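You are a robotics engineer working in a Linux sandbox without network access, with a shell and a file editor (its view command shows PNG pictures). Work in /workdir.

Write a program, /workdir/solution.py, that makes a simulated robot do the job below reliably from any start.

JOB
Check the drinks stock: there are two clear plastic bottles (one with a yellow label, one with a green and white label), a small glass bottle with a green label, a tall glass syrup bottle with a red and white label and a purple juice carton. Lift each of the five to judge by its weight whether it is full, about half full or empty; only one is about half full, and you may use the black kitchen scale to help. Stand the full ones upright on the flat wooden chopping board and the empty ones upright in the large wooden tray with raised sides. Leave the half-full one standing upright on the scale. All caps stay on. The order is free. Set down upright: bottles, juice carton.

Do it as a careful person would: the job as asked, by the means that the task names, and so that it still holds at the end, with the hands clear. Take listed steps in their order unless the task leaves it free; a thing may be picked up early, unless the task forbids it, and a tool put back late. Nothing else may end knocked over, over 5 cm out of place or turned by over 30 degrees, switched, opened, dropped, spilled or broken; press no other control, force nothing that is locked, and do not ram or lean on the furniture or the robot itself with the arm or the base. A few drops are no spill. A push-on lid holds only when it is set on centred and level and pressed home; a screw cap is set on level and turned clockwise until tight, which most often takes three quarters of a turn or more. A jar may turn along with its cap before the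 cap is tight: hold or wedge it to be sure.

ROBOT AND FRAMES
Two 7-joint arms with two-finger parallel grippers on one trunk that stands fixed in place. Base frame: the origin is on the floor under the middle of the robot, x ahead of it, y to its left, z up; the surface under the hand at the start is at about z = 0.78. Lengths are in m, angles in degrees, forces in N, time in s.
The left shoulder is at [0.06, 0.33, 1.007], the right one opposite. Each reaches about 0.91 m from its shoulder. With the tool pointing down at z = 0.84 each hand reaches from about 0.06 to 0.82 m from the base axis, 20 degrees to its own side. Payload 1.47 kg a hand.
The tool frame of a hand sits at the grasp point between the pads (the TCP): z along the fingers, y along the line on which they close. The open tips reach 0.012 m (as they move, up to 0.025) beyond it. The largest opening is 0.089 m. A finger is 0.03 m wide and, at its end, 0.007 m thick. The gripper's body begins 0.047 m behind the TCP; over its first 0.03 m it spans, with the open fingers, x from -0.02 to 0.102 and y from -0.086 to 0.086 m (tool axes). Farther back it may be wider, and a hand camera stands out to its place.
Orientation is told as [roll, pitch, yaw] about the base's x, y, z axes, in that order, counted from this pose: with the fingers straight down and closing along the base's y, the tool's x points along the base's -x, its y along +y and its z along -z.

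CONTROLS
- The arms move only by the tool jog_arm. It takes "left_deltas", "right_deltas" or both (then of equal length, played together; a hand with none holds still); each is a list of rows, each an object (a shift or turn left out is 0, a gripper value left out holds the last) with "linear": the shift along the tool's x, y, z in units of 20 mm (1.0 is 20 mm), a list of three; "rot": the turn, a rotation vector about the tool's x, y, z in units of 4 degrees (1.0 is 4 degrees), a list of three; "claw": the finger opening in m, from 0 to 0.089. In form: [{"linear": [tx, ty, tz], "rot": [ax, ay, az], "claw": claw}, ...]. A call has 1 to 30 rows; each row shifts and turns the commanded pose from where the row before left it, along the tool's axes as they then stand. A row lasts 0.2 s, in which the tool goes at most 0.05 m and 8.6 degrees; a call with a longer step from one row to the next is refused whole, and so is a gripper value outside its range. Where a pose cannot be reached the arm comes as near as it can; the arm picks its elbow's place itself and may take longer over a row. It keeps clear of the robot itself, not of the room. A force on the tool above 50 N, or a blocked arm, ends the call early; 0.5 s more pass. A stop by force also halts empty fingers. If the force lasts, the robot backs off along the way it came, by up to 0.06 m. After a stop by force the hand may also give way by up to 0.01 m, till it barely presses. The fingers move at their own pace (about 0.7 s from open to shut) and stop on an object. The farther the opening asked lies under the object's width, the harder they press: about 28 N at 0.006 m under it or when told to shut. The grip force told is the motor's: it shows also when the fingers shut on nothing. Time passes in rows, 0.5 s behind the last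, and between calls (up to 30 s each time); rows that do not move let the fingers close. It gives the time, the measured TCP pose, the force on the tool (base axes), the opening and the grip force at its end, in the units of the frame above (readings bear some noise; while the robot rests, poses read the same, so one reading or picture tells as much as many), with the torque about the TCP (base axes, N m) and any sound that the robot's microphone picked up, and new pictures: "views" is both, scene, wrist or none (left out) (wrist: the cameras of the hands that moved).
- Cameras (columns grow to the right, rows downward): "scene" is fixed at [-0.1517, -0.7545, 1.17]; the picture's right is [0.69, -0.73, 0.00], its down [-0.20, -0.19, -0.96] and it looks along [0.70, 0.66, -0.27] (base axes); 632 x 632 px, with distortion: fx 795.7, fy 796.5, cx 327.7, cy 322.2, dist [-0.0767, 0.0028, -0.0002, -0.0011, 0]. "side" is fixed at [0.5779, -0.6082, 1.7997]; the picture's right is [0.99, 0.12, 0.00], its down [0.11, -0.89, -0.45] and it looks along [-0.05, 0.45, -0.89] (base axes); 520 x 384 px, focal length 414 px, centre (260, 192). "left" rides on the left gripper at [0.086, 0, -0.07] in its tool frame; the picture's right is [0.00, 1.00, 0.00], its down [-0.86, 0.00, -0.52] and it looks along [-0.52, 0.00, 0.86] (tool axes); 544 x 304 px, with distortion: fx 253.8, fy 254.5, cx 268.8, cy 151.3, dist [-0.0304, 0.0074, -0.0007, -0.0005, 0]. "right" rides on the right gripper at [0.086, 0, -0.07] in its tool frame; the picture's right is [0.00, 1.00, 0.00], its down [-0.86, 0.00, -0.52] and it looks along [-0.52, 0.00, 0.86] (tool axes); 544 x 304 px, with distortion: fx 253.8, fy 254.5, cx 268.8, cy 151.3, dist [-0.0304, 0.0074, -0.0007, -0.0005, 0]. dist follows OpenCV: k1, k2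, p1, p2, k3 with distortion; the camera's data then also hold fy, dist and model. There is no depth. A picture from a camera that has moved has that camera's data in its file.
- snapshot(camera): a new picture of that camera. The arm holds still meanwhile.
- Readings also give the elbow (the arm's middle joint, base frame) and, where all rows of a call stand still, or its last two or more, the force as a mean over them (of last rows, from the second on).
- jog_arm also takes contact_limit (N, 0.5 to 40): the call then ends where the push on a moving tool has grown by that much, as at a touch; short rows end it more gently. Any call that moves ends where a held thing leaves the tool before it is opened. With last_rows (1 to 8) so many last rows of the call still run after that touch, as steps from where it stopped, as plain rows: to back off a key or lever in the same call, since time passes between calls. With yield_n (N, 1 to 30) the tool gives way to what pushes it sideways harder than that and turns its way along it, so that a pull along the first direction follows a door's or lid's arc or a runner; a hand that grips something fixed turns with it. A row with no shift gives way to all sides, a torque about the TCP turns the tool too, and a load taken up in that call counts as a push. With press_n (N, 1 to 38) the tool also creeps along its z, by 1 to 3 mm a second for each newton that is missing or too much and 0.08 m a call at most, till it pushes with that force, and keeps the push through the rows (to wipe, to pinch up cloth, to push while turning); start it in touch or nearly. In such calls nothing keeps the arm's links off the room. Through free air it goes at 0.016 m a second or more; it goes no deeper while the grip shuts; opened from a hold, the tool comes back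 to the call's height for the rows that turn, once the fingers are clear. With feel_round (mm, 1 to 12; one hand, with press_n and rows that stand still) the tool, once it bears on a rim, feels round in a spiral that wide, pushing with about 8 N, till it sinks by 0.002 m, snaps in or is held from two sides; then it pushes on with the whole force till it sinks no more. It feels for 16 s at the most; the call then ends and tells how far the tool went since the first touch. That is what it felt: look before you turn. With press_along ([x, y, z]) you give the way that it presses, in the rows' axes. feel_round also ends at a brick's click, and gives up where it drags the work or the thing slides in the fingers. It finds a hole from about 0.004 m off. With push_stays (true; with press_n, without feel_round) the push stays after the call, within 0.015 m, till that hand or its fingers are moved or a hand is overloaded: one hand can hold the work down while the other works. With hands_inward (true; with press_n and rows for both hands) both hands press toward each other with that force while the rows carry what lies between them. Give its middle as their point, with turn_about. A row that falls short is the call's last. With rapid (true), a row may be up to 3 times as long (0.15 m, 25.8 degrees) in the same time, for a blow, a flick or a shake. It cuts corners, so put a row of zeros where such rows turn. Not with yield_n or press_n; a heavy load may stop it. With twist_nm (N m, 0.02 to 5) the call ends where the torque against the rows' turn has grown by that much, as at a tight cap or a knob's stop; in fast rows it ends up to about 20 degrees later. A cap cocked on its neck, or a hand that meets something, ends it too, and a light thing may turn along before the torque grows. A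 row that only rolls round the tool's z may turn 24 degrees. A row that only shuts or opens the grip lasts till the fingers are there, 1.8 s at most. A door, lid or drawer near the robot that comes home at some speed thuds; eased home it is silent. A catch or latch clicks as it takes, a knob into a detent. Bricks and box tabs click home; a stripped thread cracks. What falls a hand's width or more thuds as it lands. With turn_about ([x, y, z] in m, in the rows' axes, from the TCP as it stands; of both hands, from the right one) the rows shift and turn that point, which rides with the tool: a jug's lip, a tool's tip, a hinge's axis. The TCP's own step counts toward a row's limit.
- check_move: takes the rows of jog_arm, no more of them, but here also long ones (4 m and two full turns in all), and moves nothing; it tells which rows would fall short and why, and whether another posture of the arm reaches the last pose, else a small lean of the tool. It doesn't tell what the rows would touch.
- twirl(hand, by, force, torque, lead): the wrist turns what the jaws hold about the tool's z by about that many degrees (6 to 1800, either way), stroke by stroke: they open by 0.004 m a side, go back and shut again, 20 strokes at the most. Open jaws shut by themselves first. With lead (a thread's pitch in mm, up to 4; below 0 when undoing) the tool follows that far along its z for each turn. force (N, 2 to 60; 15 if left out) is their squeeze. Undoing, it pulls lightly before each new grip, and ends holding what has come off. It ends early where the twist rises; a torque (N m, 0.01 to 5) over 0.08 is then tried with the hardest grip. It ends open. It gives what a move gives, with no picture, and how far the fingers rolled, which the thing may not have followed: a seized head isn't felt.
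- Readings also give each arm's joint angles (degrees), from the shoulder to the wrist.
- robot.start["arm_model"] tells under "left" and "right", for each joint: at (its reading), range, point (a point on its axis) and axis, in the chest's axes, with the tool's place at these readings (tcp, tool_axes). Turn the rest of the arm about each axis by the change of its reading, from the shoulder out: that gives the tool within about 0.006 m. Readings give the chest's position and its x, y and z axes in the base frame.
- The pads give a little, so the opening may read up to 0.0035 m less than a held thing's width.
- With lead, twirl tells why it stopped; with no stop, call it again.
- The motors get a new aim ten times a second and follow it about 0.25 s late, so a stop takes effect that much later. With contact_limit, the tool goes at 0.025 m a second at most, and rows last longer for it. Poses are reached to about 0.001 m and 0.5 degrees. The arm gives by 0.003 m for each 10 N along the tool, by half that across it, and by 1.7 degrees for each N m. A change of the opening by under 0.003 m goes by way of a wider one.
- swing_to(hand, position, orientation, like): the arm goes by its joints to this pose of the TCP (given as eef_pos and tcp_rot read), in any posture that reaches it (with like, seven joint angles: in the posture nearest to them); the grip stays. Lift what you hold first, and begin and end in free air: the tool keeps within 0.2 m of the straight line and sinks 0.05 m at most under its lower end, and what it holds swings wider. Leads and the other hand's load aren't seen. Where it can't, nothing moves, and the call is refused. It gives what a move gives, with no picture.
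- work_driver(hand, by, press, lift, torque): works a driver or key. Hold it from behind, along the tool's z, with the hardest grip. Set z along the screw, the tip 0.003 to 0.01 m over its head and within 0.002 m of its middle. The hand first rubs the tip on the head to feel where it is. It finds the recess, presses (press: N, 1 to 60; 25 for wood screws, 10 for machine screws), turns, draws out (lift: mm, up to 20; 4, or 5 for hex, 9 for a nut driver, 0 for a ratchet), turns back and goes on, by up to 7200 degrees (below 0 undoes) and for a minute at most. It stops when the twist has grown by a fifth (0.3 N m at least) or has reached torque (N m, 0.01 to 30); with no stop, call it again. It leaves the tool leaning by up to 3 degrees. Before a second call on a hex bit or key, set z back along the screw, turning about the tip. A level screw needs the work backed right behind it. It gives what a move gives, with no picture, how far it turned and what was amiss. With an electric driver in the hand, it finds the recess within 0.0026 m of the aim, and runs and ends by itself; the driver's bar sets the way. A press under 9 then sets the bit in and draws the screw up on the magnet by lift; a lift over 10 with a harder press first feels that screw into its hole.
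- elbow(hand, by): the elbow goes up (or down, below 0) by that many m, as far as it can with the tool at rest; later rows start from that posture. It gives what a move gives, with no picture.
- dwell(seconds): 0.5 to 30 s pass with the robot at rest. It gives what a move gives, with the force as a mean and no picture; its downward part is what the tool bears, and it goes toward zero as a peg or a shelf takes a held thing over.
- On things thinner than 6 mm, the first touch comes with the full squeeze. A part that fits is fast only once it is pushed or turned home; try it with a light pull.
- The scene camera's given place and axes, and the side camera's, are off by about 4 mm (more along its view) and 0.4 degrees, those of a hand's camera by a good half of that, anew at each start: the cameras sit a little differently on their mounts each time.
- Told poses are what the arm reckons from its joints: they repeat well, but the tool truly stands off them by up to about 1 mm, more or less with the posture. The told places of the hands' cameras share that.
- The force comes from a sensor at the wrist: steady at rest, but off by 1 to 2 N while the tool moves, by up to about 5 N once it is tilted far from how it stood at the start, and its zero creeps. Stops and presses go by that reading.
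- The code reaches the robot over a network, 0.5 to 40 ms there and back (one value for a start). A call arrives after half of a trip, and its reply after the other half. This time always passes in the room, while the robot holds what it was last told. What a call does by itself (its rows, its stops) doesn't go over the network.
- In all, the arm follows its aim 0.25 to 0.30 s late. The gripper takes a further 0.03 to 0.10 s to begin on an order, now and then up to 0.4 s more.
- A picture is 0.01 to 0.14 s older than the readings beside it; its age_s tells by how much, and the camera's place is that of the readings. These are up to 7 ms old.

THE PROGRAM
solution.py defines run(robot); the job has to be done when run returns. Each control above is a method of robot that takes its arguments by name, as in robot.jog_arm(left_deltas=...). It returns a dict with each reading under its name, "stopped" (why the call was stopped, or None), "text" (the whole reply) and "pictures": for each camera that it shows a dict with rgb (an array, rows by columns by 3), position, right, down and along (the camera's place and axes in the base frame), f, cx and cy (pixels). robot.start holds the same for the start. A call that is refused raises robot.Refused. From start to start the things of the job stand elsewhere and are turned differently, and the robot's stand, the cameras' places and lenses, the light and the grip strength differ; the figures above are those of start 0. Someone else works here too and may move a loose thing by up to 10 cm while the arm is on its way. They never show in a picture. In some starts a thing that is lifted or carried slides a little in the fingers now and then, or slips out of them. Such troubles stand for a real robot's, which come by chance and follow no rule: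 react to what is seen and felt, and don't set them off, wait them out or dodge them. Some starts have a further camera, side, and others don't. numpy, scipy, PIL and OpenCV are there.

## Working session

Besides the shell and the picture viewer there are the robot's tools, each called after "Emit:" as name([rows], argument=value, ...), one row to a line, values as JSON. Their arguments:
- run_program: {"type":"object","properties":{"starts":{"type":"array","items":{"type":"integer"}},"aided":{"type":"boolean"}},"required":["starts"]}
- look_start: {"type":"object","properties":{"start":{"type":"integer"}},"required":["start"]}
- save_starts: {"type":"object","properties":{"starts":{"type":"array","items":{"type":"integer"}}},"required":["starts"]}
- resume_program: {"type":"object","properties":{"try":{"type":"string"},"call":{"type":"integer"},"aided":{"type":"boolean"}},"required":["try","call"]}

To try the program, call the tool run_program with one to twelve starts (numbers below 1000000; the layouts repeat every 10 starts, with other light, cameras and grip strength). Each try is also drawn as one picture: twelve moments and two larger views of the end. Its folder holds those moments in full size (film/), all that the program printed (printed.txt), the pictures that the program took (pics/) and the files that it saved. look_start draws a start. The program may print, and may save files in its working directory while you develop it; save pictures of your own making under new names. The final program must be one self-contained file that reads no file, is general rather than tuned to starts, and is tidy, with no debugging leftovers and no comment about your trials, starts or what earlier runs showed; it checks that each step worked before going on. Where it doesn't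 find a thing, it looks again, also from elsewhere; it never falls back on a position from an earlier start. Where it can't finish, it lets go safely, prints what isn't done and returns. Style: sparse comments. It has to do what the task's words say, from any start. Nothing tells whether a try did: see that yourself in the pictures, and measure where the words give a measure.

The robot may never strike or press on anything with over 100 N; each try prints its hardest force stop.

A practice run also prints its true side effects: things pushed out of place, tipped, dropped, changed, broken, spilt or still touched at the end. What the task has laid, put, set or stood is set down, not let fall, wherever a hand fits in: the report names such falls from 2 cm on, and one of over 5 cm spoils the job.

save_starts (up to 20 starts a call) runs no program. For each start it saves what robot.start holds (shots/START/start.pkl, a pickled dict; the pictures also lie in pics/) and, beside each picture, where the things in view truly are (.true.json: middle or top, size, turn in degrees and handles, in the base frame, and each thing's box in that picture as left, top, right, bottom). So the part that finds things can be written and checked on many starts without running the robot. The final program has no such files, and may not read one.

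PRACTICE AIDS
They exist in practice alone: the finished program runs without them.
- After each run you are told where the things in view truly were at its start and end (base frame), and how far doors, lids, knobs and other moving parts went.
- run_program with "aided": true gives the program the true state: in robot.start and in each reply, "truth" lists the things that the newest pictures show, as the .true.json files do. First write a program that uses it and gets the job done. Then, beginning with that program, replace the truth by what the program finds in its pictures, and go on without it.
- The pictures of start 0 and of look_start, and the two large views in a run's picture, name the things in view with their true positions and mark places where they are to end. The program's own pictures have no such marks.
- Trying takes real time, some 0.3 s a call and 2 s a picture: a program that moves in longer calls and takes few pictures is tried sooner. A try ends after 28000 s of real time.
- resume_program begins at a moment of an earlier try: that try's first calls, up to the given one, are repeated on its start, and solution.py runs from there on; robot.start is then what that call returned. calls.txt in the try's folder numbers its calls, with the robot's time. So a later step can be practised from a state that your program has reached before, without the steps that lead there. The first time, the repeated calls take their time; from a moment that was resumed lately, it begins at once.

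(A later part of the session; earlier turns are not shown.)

```bash
cd /workdir && sed -n 400,740p solution.py
```

```text
    def template(uv):
        def box(u, half, rim=0.0):
            return (np.abs(uv - [u, 0]) < np.add(half, rim)).all(-1)

        if not place.marks:
            return box(0, place.half), box(0, place.half, 0.025)
        marks, near = (sum(w * box(u, half, rim) for u, *half, w in place.marks) for rim in (0, 0.014))
        return marks, box(0, place.half) * (1 + 8 * near)

    yaws = np.arange(0, 360 if place.marks else 180, 3.0)
    scores, yaws = best_match(evidence, cell, np.hypot(*place.half) + 0.03, template, yaws)
    return xy.reshape(-1, 2), yaws.ravel(), scores.ravel() / 2


def support(places, xy):
    level = np.full(np.shape(xy)[:-1], TABLE)
    for place in places:
        if place.xy is not None:
            level[(np.abs(place.local(xy)) < place.half).all(-1)] = TABLE + place.floor
    return level


def drink_scores(drink, views, places, cell=0.003):
    """The score counts about 1 for each view that shows the crown at its height over that spot."""
    half, radius, top, depth = drink.crown
    xy = grid(*WORKSPACE, cell)
    points = np.dstack([xy, support(places, xy) + top - depth / 2])
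    evidence = sum(v.lay_out(v.colour(drink.colour), points) for v in views)

    def template(uv):
        out = np.abs(uv).max(-1) - half if half else np.linalg.norm(uv, axis=-1) - radius
        return out < 0, out < 0.016

    yaws = np.arange(0, 90 if half else 1, 10.0)
    scores, yaws = best_match(evidence, cell, 1.42 * half + radius + 0.024, template, yaws)
    return xy.reshape(-1, 2), yaws.ravel(), scores.ravel()


def track_place(place, views, drinks, taken, margin):
    """Find the place, or follow it if it scores better elsewhere by the margin; gives whether it changed."""
    area = WORKSPACE if place.xy is None else (place.xy - 0.4, place.xy + 0.4)
    xy, yaws, scores = place_scores(place, views, drinks, taken, area)
    least = 0.73 if place.marks else 0.52
    if place.xy is not None:
        shift = np.linalg.norm(xy - place.xy, axis=1)
        least = max(least, scores[shift < 0.013].max() + margin)
        scores[shift > 0.14] = 0
    best = scores.argmax()
    if scores[best] > least:
        place.xy, place.yaw = xy[best], yaws[best]
    return scores[best] > least


def find_drinks(drinks, views, places):
    """Each drink claims its best free spot; two with caps alike are tried in both orders."""
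    maps = {drink: drink_scores(drink, views, places) for drink in drinks}

    def claims(order):
        found = {}
        for drink in order:
            xy, yaws, scores = maps[drink]
            for _, spot, _ in found.values():
                scores = scores * (np.linalg.norm(xy - spot, axis=1) > 0.045)
            best = scores.argmax()
            if scores[best] > 1.3:
                found[drink] = scores[best], xy[best], yaws[best]
        return found

    found = max(claims(drinks), claims(drinks[::-1]), key=lambda f: sum(score for score, _, _ in f.values()))
    for drink in drinks:
        drink.xy = None
        if drink in found:
            _, drink.xy, drink.yaw = found[drink]
            drink.foot = float(support(places, drink.xy))


# Planning.

@dataclass
class Grasp:
    hand: str
    pose: np.ndarray
    hover: np.ndarray
    cost: float


class Planner:
    LIFTS = np.array([0.045, 0.085, 0.13, 0.19, 0.26, 0.34])
    SWINGS = np.arange(-75, 76, 15)
    XS, YS = np.arange(0.225, 0.98, 0.025), np.arange(-0.6, 0.61, 0.025)

    def __init__(self, drinks, places):
        self.drinks, self.places = drinks, places
        self.lanes, self.shunned = [], []

    def mark_lanes(self):
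        """Note the table between the things of the job; elsewhere there may be clutter to stay above."""
        hub = self.places["half"].xy
        for thing in [*self.drinks, *self.places.values()]:
            if thing.xy is not None:
                self.lanes.append((hub.copy(), thing.xy.copy()))

    def off_lanes(self, xy):
        off = np.full(len(xy), 1.0)
        for a, b in self.lanes:
            t = np.clip((xy - a) @ (b - a) / ((b - a) @ (b - a) + 1e-9), 0, 1)
            off = np.minimum(off, np.linalg.norm(xy - a - t[:, None] * (b - a), axis=-1) - 0.05)
        for place in self.places.values():
            off = np.minimum(off, (np.abs(place.local(xy)) - place.half).max(-1) + 0.04)
        return np.maximum(off, 0)

    def standing(self, but):
        return [p for d in self.drinks if d is not but and d.xy is not None for p in d.prisms()]

    def hand_room(self, hand, poses, drink, gap=OPEN):
        centres, radii = arm_balls(hand, poses, gap)
        return distance_to(self.standing(drink), centres, round_=radii)

    def load_room(self, poses, drink, bases=True):
        prisms = self.standing(drink)
        for place in self.places.values():
            prisms += place.prisms()[0 if bases else 1:]
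        centres, radii = load_discs(drink, poses)
        return distance_to(prisms, centres, flat=radii)

    @staticmethod
    def tightness(room, least=0.008):
        return np.where(room < least, np.inf, (np.maximum(0.045 - room, 0) / 0.025) ** 3)

    @staticmethod
    def strain(hand, poses):
        margin = reach_margin(hand, poses)
        swing = np.abs(wrap(poses[..., 3] - bearing(hand, poses[..., :2])))
        cost = (np.maximum(0.04 - margin, 0) / 0.04) ** 2 * 0.6 + (swing / 75) ** 2 * 0.6
        return np.where((margin < 0) | (swing > 83), np.inf, cost)

    def way_in(self, hand, pose, drink):
        """The best pose above everything from which the open hand comes straight to pose, and its cost."""
        best = None, np.inf
        for back, extra in ((0.03, 0), (0, 0.02), (0.08, 0.05), (0.15, 0.15)):
            hover = shifted(pose, CLEAR_Z - pose[2], back)
            line = sample([pose, hover], 0.02)
            cost = extra + self.strain(hand, line).max()
            if cost < best[1]:
                cost += self.tightness(self.hand_room(hand, line, drink).min())
                if cost < best[1]:
                    best = hover, float(cost)
        return best

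    def spots(self, hand, drink, tilt, place, limit=6):
        """The best (cost, pose) for standing the drink on the place."""
        poses, costs = [], []
        for *uv, cost in place.spots:
            xy = place.world(uv)
            for swing in self.SWINGS:
                poses.append([*xy, TABLE + place.floor + drink.hang, bearing(hand, xy) + swing, tilt])
                costs.append(cost)
        poses = np.array(poses)
        costs = costs + self.strain(hand, poses) + self.strain(hand, poses + [0, 0, 0.07, 0, 0])
        costs += self.tightness(self.hand_room(hand, poses, drink), 0.012)
        costs += self.tightness(self.load_room(poses, drink, bases=False), 0.015)
        costs += 0.8 * np.linalg.norm(place.xy - self.places["half"].xy)
        costs -= 0.8 * np.linalg.norm(poses[:, :2] - self.places["half"].xy, axis=-1) * (place.name == "board")
        return [(costs[i], poses[i]) for i in np.argsort(costs)[:limit] if np.isfinite(costs[i])]

    def grasps(self, drink, goals):
        """Ways to take the drink, cheapest first; those that also reach all the goals are preferred."""
        found = []
        for hand in SIDE:
            ahead = bearing(hand, drink.xy)
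            yaws = ahead + self.SWINGS
            if drink.square:
                yaws = ahead + wrap(drink.yaw - ahead, 90) + np.array([-90, 0, 90])
            for tilt in drink.tilts:
                poses = np.array([[*drink.xy, drink.foot + drink.grip, yaw, tilt] for yaw in yaws])
                raised = poses + [0, 0, self.LIFTS[0], 0, 0]
                costs = self.strain(hand, raised) + self.tightness(self.hand_room(hand, poses, drink))
                if not np.isfinite(costs.min()):
                    continue
                onward = [self.spots(hand, drink, tilt, goal, 1) for goal in goals]
                onward = np.mean([min(s[0][0], 6) if s else 12 for s in onward])
                for i in np.argsort(costs)[:2]:
                    hover, cost = self.way_in(hand, poses[i], drink)
                    cost += costs[i] / 2 + onward + abs(tilt - 40) / 100
                    cost += sum(1 + 3 * (t == tilt) for d, h, t in self.shunned if d is drink and h == hand)
                    if np.isfinite(cost):
                        found.append(Grasp(hand, poses[i], hover, cost))
        return sorted(found, key=lambda g: g.cost)

    def toll(self, hand, poses, drink):
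        """Cost per metre of carrying the drink through these poses."""
        cost = 1 + self.strain(hand, poses)
        ok = np.isfinite(cost)
        if ok.any():
            poses = poses[ok]
            lift = poses[:, 2] - drink.hang - TABLE
            room = np.minimum(self.hand_room(hand, poses, drink, drink.width), self.load_room(poses, drink))
            cost[ok] += np.where(room < 0.002, np.inf, 2 * (np.maximum(0.04 - room, 0) / 0.015) ** 4) + 12 * lift
            cost[ok] += 150 * self.off_lanes(poses[:, :2]) * np.where(lift < 0.16, 1, 0.2)
        return cost

    def line_toll(self, hand, a, b, drink):
        return self.toll(hand, sample([a, b]), drink).mean() * (span(b - a) + 1e-6)

    def carry_path(self, hand, drink, start, ends):
        """The cheapest path from start to one of the ends [(cost, pose)], as (index of the end, poses)."""
        x, y, lift, swing = np.meshgrid(self.XS, self.YS, self.LIFTS, self.SWINGS, indexing="ij")
        yaw = bearing(hand, np.stack([x, y], -1)) + swing
        nodes = np.stack([x, y, TABLE + drink.hang + lift, yaw, np.full(x.shape, start[4])], -1).reshape(-1, 5)
        tolls = np.full(len(nodes), np.inf)
        near = np.flatnonzero(self.off_lanes(nodes[:, :2]) < 0.15)
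        for part in np.array_split(near, len(near) // 4000 + 1):
            tolls[part] = self.toll(hand, nodes[part], drink)
        index = np.arange(len(nodes)).reshape(x.shape)
        edges = []
        for step in ((1, 0, 0, 0), (0, 1, 0, 0), (1, 1, 0, 0), (1, -1, 0, 0), (0, 0, 1, 0), (0, 0, 0, 1)):
            a = index[tuple(slice(max(-s, 0), n - max(s, 0)) for s, n in zip(step, x.shape))].ravel()
            b = index[tuple(slice(max(s, 0), n - max(-s, 0)) for s, n in zip(step, x.shape))].ravel()
            edges.append(np.c_[a, b, (tolls[a] + tolls[b]) / 2 * span(nodes[a] - nodes[b])])
        extra = np.array([start] + [pose for _, pose in ends])
        for k, pose in enumerate(extra):
            for i in np.argsort(np.where(np.isfinite(tolls), span(nodes - pose), np.inf))[:10]:
                edges.append([[len(nodes) + k, i, self.line_toll(hand, pose, nodes[i], drink)]])
        edges = np.vstack(edges)
        edges = edges[np.isfinite(edges[:, 2])]
        first, nodes = len(nodes), np.vstack([nodes, extra])
        graph = sparse.csr_matrix((edges[:, 2], edges[:, :2].T.astype(int)), shape=(len(nodes),) * 2)
        totals, before = dijkstra(graph, directed=False, indices=first, return_predecessors=True)
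        totals = totals[first + 1:] + [3 * cost for cost, _ in ends]
        best = int(np.argmin(totals))
        if not np.isfinite(totals[best]):
            return None
        chain = [first + 1 + best]
        while chain[-1] != first:
            chain.append(before[chain[-1]])
        return best, self.straighten(hand, drink, nodes[chain[::-1]])

    def straighten(self, hand, drink, path):
        steps = [min(self.line_toll(hand, a, b, drink), 5.0) for a, b in zip(path, path[1:])]
        so_far = np.r_[0, np.cumsum(steps)]
        keep = [0]
        while keep[-1] < len(path) - 1:
            i = keep[-1]
            shortcuts = (j for j in range(len(path) - 1, i + 1, -1)
                         if self.line_toll(hand, path[i], path[j], drink) <= so_far[j] - so_far[i] + 0.01)
            keep.append(next(shortcuts, i + 1))
        return path[keep]


# Moving.

class Setback(Exception):
    """A step did not work out."""


class Arms:
    def __init__(self, robot):
        self.robot, self.now = robot, robot.start
        self.casts = {hand: [] for hand in SIDE}

    def read(self, hand, name):
        return np.array(self.now[f"{hand}_{name}"])

    def gap(self, hand):
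        return float(self.read(hand, "finger_gap"))

    def axes(self, hand):
        return Rotation.from_euler("xyz", self.read(hand, "tcp_rot"), degrees=True).as_matrix() @ TOOL_DOWN

    def pose(self, hand):
        axes = self.axes(hand)
        yaw = np.arctan2(axes[0, 1], -axes[1, 1])
        return np.r_[self.read(hand, "eef_pos"), np.degrees([yaw, np.arctan2(axes[2, 0], -axes[2, 2])])]

    def view(self, hand, overview=False):
        picture = self.now["pictures"].get(hand) or self.robot.snapshot(camera=hand)["pictures"][hand]
        if overview:
            self.casts[hand].append(colour_cast(picture))
        other = OTHER[hand]
        centres, radii = arm_balls(other, self.pose(other)[None], self.gap(other))
        return View(picture, np.median(self.casts[hand], axis=0), self.read(hand, "eef_pos"), self.axes(hand),
                    self.gap(hand), zip(centres[0], radii))

    def jog(self, rows, **options):
        self.now = self.robot.jog_arm(**{f"{hand}_deltas": r for hand, r in rows.items()}, **options)
        return self.now["stopped"]

    def rows(self, hand, poses):
        place, axes, rows = self.read(hand, "eef_pos"), self.axes(hand), []
        for pose, goal in zip(poses, tool_axes(poses)):
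            spin = Rotation.from_matrix(axes.T @ goal).as_rotvec(degrees=True)
            rows.append({"linear": (axes.T @ (pose[:3] - place) / 0.02).tolist(), "rot": (spin / 4).tolist()})
            place, axes = pose[:3], goal
        return rows

    def timed(self, hand, path, step, count=None):
        """Poses along the path, one for each row, easing in and out."""
        dense = sample([self.pose(hand), *path], 0.002)
        count = count or int(span(np.diff(dense, axis=0)).sum() / step) + 3
        speeds = np.minimum(np.minimum(np.arange(1, count + 1), np.arange(count, 0, -1)), 3)
        at = np.cumsum(speeds) / speeds.sum() * (len(dense) - 1)
        return np.stack([np.interp(at, np.arange(len(dense)), column) for column in dense.T], -1)

    def reaches(self, hand, path):
        rows = self.rows(hand, self.timed(hand, path, 0.03, 30))
        return "every row is in reach" in self.robot.check_move(**{f"{hand}_deltas": rows})["text"]

    def arrived(self, hand, pose):
        twist = Rotation.from_matrix(self.axes(hand).T @ tool_axes(pose)).magnitude()
        return np.linalg.norm(self.pose(hand)[:3] - pose[:3]) < 0.01 and twist < np.radians(3)

    def move(self, paths, step=0.03, **options):
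        count = max(len(self.timed(hand, path, step)) for hand, path in paths.items())
        plans = {hand: self.timed(hand, path, step, count) for hand, path in paths.items()}
        for part in np.array_split(np.arange(count), (count + 29) // 30):
            stopped = self.jog({hand: self.rows(hand, plan[part]) for hand, plan in plans.items()}, **options)
            if stopped:
                raise Setback(stopped)

    def go(self, hand, path, step=0.03, **options):
        self.move({hand: path}, step, **options)
        if not self.arrived(hand, path[-1]):
            raise Setback(f"the {hand} arm fell short")

    def rise(self, hand, z):
        pose = self.pose(hand)
        if pose[2] < z - 0.01:
            count = int((z - pose[2]) / 0.02) + 1
            self.jog({hand: [{"linear": (self.axes(hand)[2] * (z - pose[2]) / count / 0.02).tolist()}] * count})

    def lower(self, hand, pose):
        """Go slowly down to the pose; gives whether something was touched on the way."""
        start = self.pose(hand)
        count = int(np.clip((start[2] - pose[2]) / 0.003, 1, 30))
        return bool(self.jog({hand: self.rows(hand, np.linspace(start, pose, count + 1)[1:])}, contact_limit=3))

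    def claw(self, hand, gap):
        self.jog({hand: [{"claw": gap}, {}]})

    def open(self, hand):
        for _ in range(2):
```

```bash
cd /workdir && sed -n 740,1070p solution.py; grep -n "open(\|truth\|pickle\|imwrite\|np.save" solution.py
```

```text
        for _ in range(2):
            if self.gap(hand) < OPEN - 0.005:
                self.claw(hand, OPEN)

    def load(self, hand, seconds=1.5):
        self.now = self.robot.dwell(seconds=seconds)
        return -float(self.read(hand, "mean force")[2])

    def wound_up(self, hand):
        return np.abs(self.read(hand, "joint angles")[::2]).max() > 100

    def swing(self, hand, pose):
        angles = Rotation.from_matrix(tool_axes(pose) @ TOOL_DOWN).as_euler("xyz", degrees=True)
        self.now = self.robot.swing_to(hand=hand, position=pose[:3].tolist(), orientation=angles.tolist(),
                                       like=[0, -30, 0, 110, 0, 60, 0])


# The job.

LOOKOUTS = np.array([[0.4, 0.24, 1.3, -10, 28], [0.56, 0.2, 1.31, -15, 36], [0.72, 0.17, 1.26, -15, 45],
                     [0.68, 0.2, 1.33, -5, 58], [0.7, 0.38, 1.29, -15, 50], [0.52, 0.42, 1.3, -10, 38],
                     [0.34, 0.4, 1.3, -30, 38], [0.3, 0.16, 1.28, 0, 35]])
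PARKED = np.array([0.36, 0.56, 1.3, -25, 38])
FILLS = {"empty": 0.0, "half": 0.5, "full": 1.0}


def sided(hand, pose):
    return pose * [1, SIDE[hand], 1, SIDE[hand], 1]


def misfits(drink):
    """How badly the weight agrees with each fill, in squared standard errors."""
    spread = 0.02 ** 2 / len(drink.weights) + (0.08 * drink.content) ** 2
    return {fill: (np.mean(drink.weights) - drink.tare - share * drink.content) ** 2 / spread
            for fill, share in FILLS.items()}


def verdicts(drinks):
    """The fill of each drink weighed so far, with one at most, and in the end exactly one, half full."""
    weighed = {drink: misfits(drink) for drink in drinks if drink.weights}
    fills = {drink: min(("empty", "full"), key=m.get) for drink, m in weighed.items()}
    odds = {drink: m["half"] - m[fills[drink]] for drink, m in weighed.items()}
    if odds and (len(weighed) == len(drinks) or min(odds.values()) < 0):
        fills[min(odds, key=odds.get)] = "half"
    return fills


def unclear(drink):
    best, second, _ = sorted(misfits(drink).values())
    return second - best < 4 and len(drink.weights) < 3


@dataclass
class Hold:
    hand: str
    drink: Drink
    origin: np.ndarray
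    crown: np.ndarray = None  # how it looked in the fingers before lifting


class Job:
    def __init__(self, robot):
        self.arms = Arms(robot)
        self.drinks, self.places = make_drinks(), make_places()
        self.plan = Planner(self.drinks, self.places)
        self.hold = None

    def others(self, drink):
        return [d for d in self.drinks if d is not drink]

    def settled(self, drink):
        fill = verdicts(self.drinks).get(drink)
        return bool(fill) and drink.xy is not None and self.places[fill].holds(drink)

    def goals(self, drink):
        """The places that the drink may have to go to."""
        fills = verdicts(self.drinks)
        if drink in fills:
            return [self.places[fills[drink]]]
        if "half" in fills.values():
            return [self.places["full"], self.places["empty"]]
        return [self.places["half"]] if len(fills) == len(self.drinks) - 1 else list(self.places.values())

    def track_places(self, views, margin):
        changed, taken = False, []
        for fill in ("empty", "full", "half"):
            place = self.places[fill]
            changed |= track_place(place, views, self.drinks, taken, margin)
            taken += [place] * (place.xy is not None)
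        return changed

    def turn_cameras_up(self):
        arms = self.arms
        for hand in SIDE:
            arms.rise(hand, 1.24)
        shifts = {hand: arms.axes(hand).T @ (sided(hand, LOOKOUTS[0])[:3] - arms.pose(hand)[:3]) for hand in SIDE}
        arms.jog({hand: [{"linear": (shift / 10 / 0.02).tolist()}] * 10 for hand, shift in shifts.items()})
        for hand in SIDE:
            self.reset_posture(hand)

    def reset_posture(self, hand):
        self.arms.rise(hand, 1.24)
        for pose in (LOOKOUTS[0], LOOKOUTS[-2], PARKED):
            with suppress(self.arms.robot.Refused):
                return self.arms.swing(hand, sided(hand, pose))

    def unwind(self, hand):
        if self.arms.wound_up(hand):
            self.reset_posture(hand)

    def survey(self):
        """Look with both hands from three spots, and from further ones while something is missing."""
        views = []
        for hand in SIDE:
            self.unwind(hand)
        for count, pose in enumerate(LOOKOUTS, 1):
            self.arms.move({hand: [sided(hand, pose)] for hand in SIDE})
            views += [self.arms.view(hand, overview=True) for hand in SIDE]
            if count >= 3:
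                self.track_places(views, 0.01)
                find_drinks(self.drinks, views, self.places.values())
                if not self.missing():
                    break
        if all(place.xy is not None for place in self.places.values()):
            self.plan.mark_lanes()

    def missing(self):
        return [thing.name for thing in (*self.drinks, *self.places.values()) if thing.xy is None]

    def confirm(self, hand, target, wary, leeway=0.012):
        """Look again, refine where the target stands, and balk if something is not where it was."""
        view = self.arms.view(hand)
        for drink in self.drinks if wary else [target]:
            if drink.xy is None:
                continue
            found = view.fit(drink, self.others(drink))
            shift = np.linalg.norm(found.xy - drink.xy) if found.match > 0.55 else 0
            if found.seen > 0.9 and (found.match < 0.1 or shift > (leeway if drink is target else 0.02)):
                raise Setback(f"the {drink.name} is not where it was")
            if drink is target and found.seen > 0.6 and found.match > 0.55:
                drink.xy, drink.yaw = found.xy, found.yaw

    def choose(self):
        """The next drink and how to take it; tall ones come late, as the others are harder to pass with them."""
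        options = [(grasp.cost + 3 * drink.tries + 6 * (drink.height > 0.26), drink, grasp)
                   for drink in self.drinks if drink.xy is not None and drink.tries < 6 and not self.settled(drink)
                   for grasp in self.plan.grasps(drink, self.goals(drink))[:1]]
        return min(options, key=lambda option: option[0])[1:] if options else None

    def approach(self, drink, grasp):
        arms, hand, pose = self.arms, grasp.hand, grasp.pose.copy()
        self.unwind(OTHER[hand])
        if not arms.arrived(OTHER[hand], sided(OTHER[hand], PARKED)):
            arms.move({OTHER[hand]: [sided(OTHER[hand], PARKED)]})
        self.unwind(hand)
        arms.go(hand, [grasp.hover])
        offset = grasp.hover - pose
        near = offset * min(1, (drink.height - drink.grip + 0.045) / offset[2])
        for above, step in ((near, 0.02), (0 * near, 0.012)):
            self.confirm(hand, drink, wary=drink.tries < 3)
            pose[:2] = drink.xy
            if drink.square:
                pose[3] += wrap(drink.yaw - pose[3], 90)
            arms.go(hand, [pose + above], step)
        found = arms.view(hand).fit(drink, self.others(drink))
        if found.match < 0.4 or np.linalg.norm(found.xy - pose[:2]) > 0.009:
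            self.plan.shunned.append((drink, hand, pose[4]))
            raise Setback(f"the {drink.name} is not between the fingers")
        return pose

    def check_hold(self):
        hand, drink = self.hold.hand, self.hold.drink
        if abs(self.arms.gap(hand) - drink.width) > 0.011:
            self.hold = None
            raise Setback(f"the {drink.name} is not in the hand")

    def grip(self, hand, drink, origin):
        self.arms.claw(hand, 0.0)
        self.hold = Hold(hand, drink, origin)
        self.check_hold()
        self.hold.crown = self.arms.view(hand).held_crown(drink, self.arms.pose(hand), [0.0])

    def note_slide(self, view):
        self.check_hold()
        drink, pose, slides = self.hold.drink, self.arms.pose(self.hold.hand), np.arange(0, 0.036, 0.001)
        errors = np.nanmean(np.abs(view.held_crown(drink, pose, slides) - self.hold.crown), axis=(1, 2))
        if errors.min() < 0.25:
            drink.slide = slides[errors.argmin()]
        drink.xy, drink.yaw, drink.foot = pose[:2], pose[3], pose[2] - drink.hang

    def carry(self, spots):
        """Bring the held drink over one of the spots [(cost, pose)]; gives that pose, or None if there is no way."""
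        arms, hand, drink = self.arms, self.hold.hand, self.hold.drink
        route = spots and self.plan.carry_path(hand, drink, arms.pose(hand), [(c, shifted(p, 0.04)) for c, p in spots])
        if not route or not arms.reaches(hand, route[1]):
            return None
        arms.go(hand, route[1], 0.022)
        return spots[route[0]][1]

    def touch_down(self, pose):
        """Lower the held drink till it stands; gives how far above the pose that was."""
        arms, hand = self.arms, self.hold.hand
        for _ in range(4):
            before = arms.pose(hand)[2]
            touched = arms.lower(hand, shifted(pose, -0.022 - self.hold.drink.slide))
            self.check_hold()
            after = arms.pose(hand)[2]
            if touched and (after - pose[2] < 0.003 or before - after < 0.002):
                break
        return after - pose[2]

    def release(self):
        """Loosen, sink to where the fingers first held, so that no cap rests on them, open and rise."""
        arms, hand, drink = self.arms, self.hold.hand, self.hold.drink
        pose, self.hold = arms.pose(hand), None
        drink.xy, drink.yaw, drink.slide = pose[:2], pose[3], 0.0
        drink.foot = float(support(self.places.values(), drink.xy))
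        arms.claw(hand, min(arms.gap(hand) + 0.0055, OPEN))
        slide = pose[2] - drink.foot - drink.grip
        if 0.002 < slide < 0.03 and drink.necked:
            pose = shifted(pose, -slide)
            arms.lower(hand, pose)
        arms.open(hand)
        hover, _ = self.plan.way_in(hand, pose, drink)
        arms.go(hand, [shifted(pose, CLEAR_Z - pose[2], 0.03) if hover is None else hover], 0.02)

    def deliver(self, place):
        """Stand the held drink on the place, following it if it has been moved; gives whether that was done."""
        arms, hand, drink, tilt = self.arms, self.hold.hand, self.hold.drink, self.hold.origin[4]
        for _ in range(3):
            end = self.carry(self.plan.spots(hand, drink, tilt, place, 12))
            if end is None:
                self.plan.shunned.append((drink, hand, tilt))
                break
            views = [arms.view(hand), arms.view(OTHER[hand])]
            self.note_slide(views[0])
            if not self.track_places(views, 0.1):
                end[2] = TABLE + place.floor + drink.hang
                if self.touch_down(end) > 0.014:
                    raise Setback(f"something is in the way on the {place.name}")
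                self.release()
                self.confirm(hand, drink, wary=False, leeway=0.02)
                return True
        return False

    def put_back(self):
        arms, hand, drink = self.arms, self.hold.hand, self.hold.drink
        end = shifted(self.hold.origin, drink.slide)
        if np.linalg.norm(arms.pose(hand)[:2] - end[:2]) > 0.01:
            arms.rise(hand, arms.pose(hand)[2] + 0.02)
            if self.carry([(0, end)]) is None:
                end = arms.pose(hand)
                end[2] = TABLE + drink.hang
        self.touch_down(end)
        self.release()

    def sort(self, drink, grasp):
        arms, hand = self.arms, grasp.hand
        origin = self.approach(drink, grasp)
        zero = arms.load(hand)
        self.grip(hand, drink, origin)
        arms.go(hand, [shifted(origin, 0.035)], 0.01)
        weight = (arms.load(hand) - zero) / 9.81
        self.note_slide(arms.view(hand))
        if drink.slide < 0.029:
            drink.weights.append(weight)
            print(f"{drink.name}: {1000 * weight:.0f} g, {verdicts(self.drinks)[drink]}")
        firm = drink.slide < 0.009 or drink.tries > 2 or drink.necked
        if not (firm and drink.weights and not unclear(drink) and self.deliver(self.goals(drink)[0])):
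            self.put_back()

    def free_hands(self):
        """Stand whatever is still held, then open the hands and lift them clear."""
        for _ in range(3):
            try:
                if self.hold:
                    self.check_hold()
                    self.put_back()
            except (Setback, self.arms.robot.Refused) as error:
                print(f"Setback: {error}")
        if self.hold:
            self.arms.lower(self.hold.hand, shifted(self.arms.pose(self.hold.hand), -0.3))
            self.hold = None
        for hand in SIDE:
            self.arms.open(hand)
            self.arms.rise(hand, CLEAR_Z + 0.04)
        for drink in self.drinks:
            drink.slide = 0.0

    def work(self):
        self.turn_cameras_up()
        fresh, stale = False, True
        for _ in range(40):
            try:
                if stale:
                    self.survey()
                    fresh, stale = True, False
                choice = self.choose() if all(p.xy is not None for p in self.places.values()) else None
                if choice is None and fresh:
                    break
                fresh, stale = False, choice is None
                if choice:
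                    choice[0].tries += 1
                    self.sort(*choice)
            except (Setback, self.arms.robot.Refused) as error:
                print(f"Setback: {error}")
                self.free_hands()
                stale = True
        self.arms.move({hand: [sided(hand, PARKED)] for hand in SIDE})

    def report(self):
        undone = [drink.name for drink in self.drinks if not self.settled(drink)]
        if self.missing():
            print("Not found standing:", ", ".join(self.missing()))
        print("Not done: " + ", ".join(undone) if undone else "All five drinks stand where they belong.")


def run(robot):
    job = Job(robot)
    try:
        job.work()
    except (Setback, robot.Refused) as error:
        print(f"Giving up: {error}")
        job.free_hands()
    job.report()
739:    def open(self, hand):
962:        arms.open(hand)
1024:            self.arms.open(hand)
```

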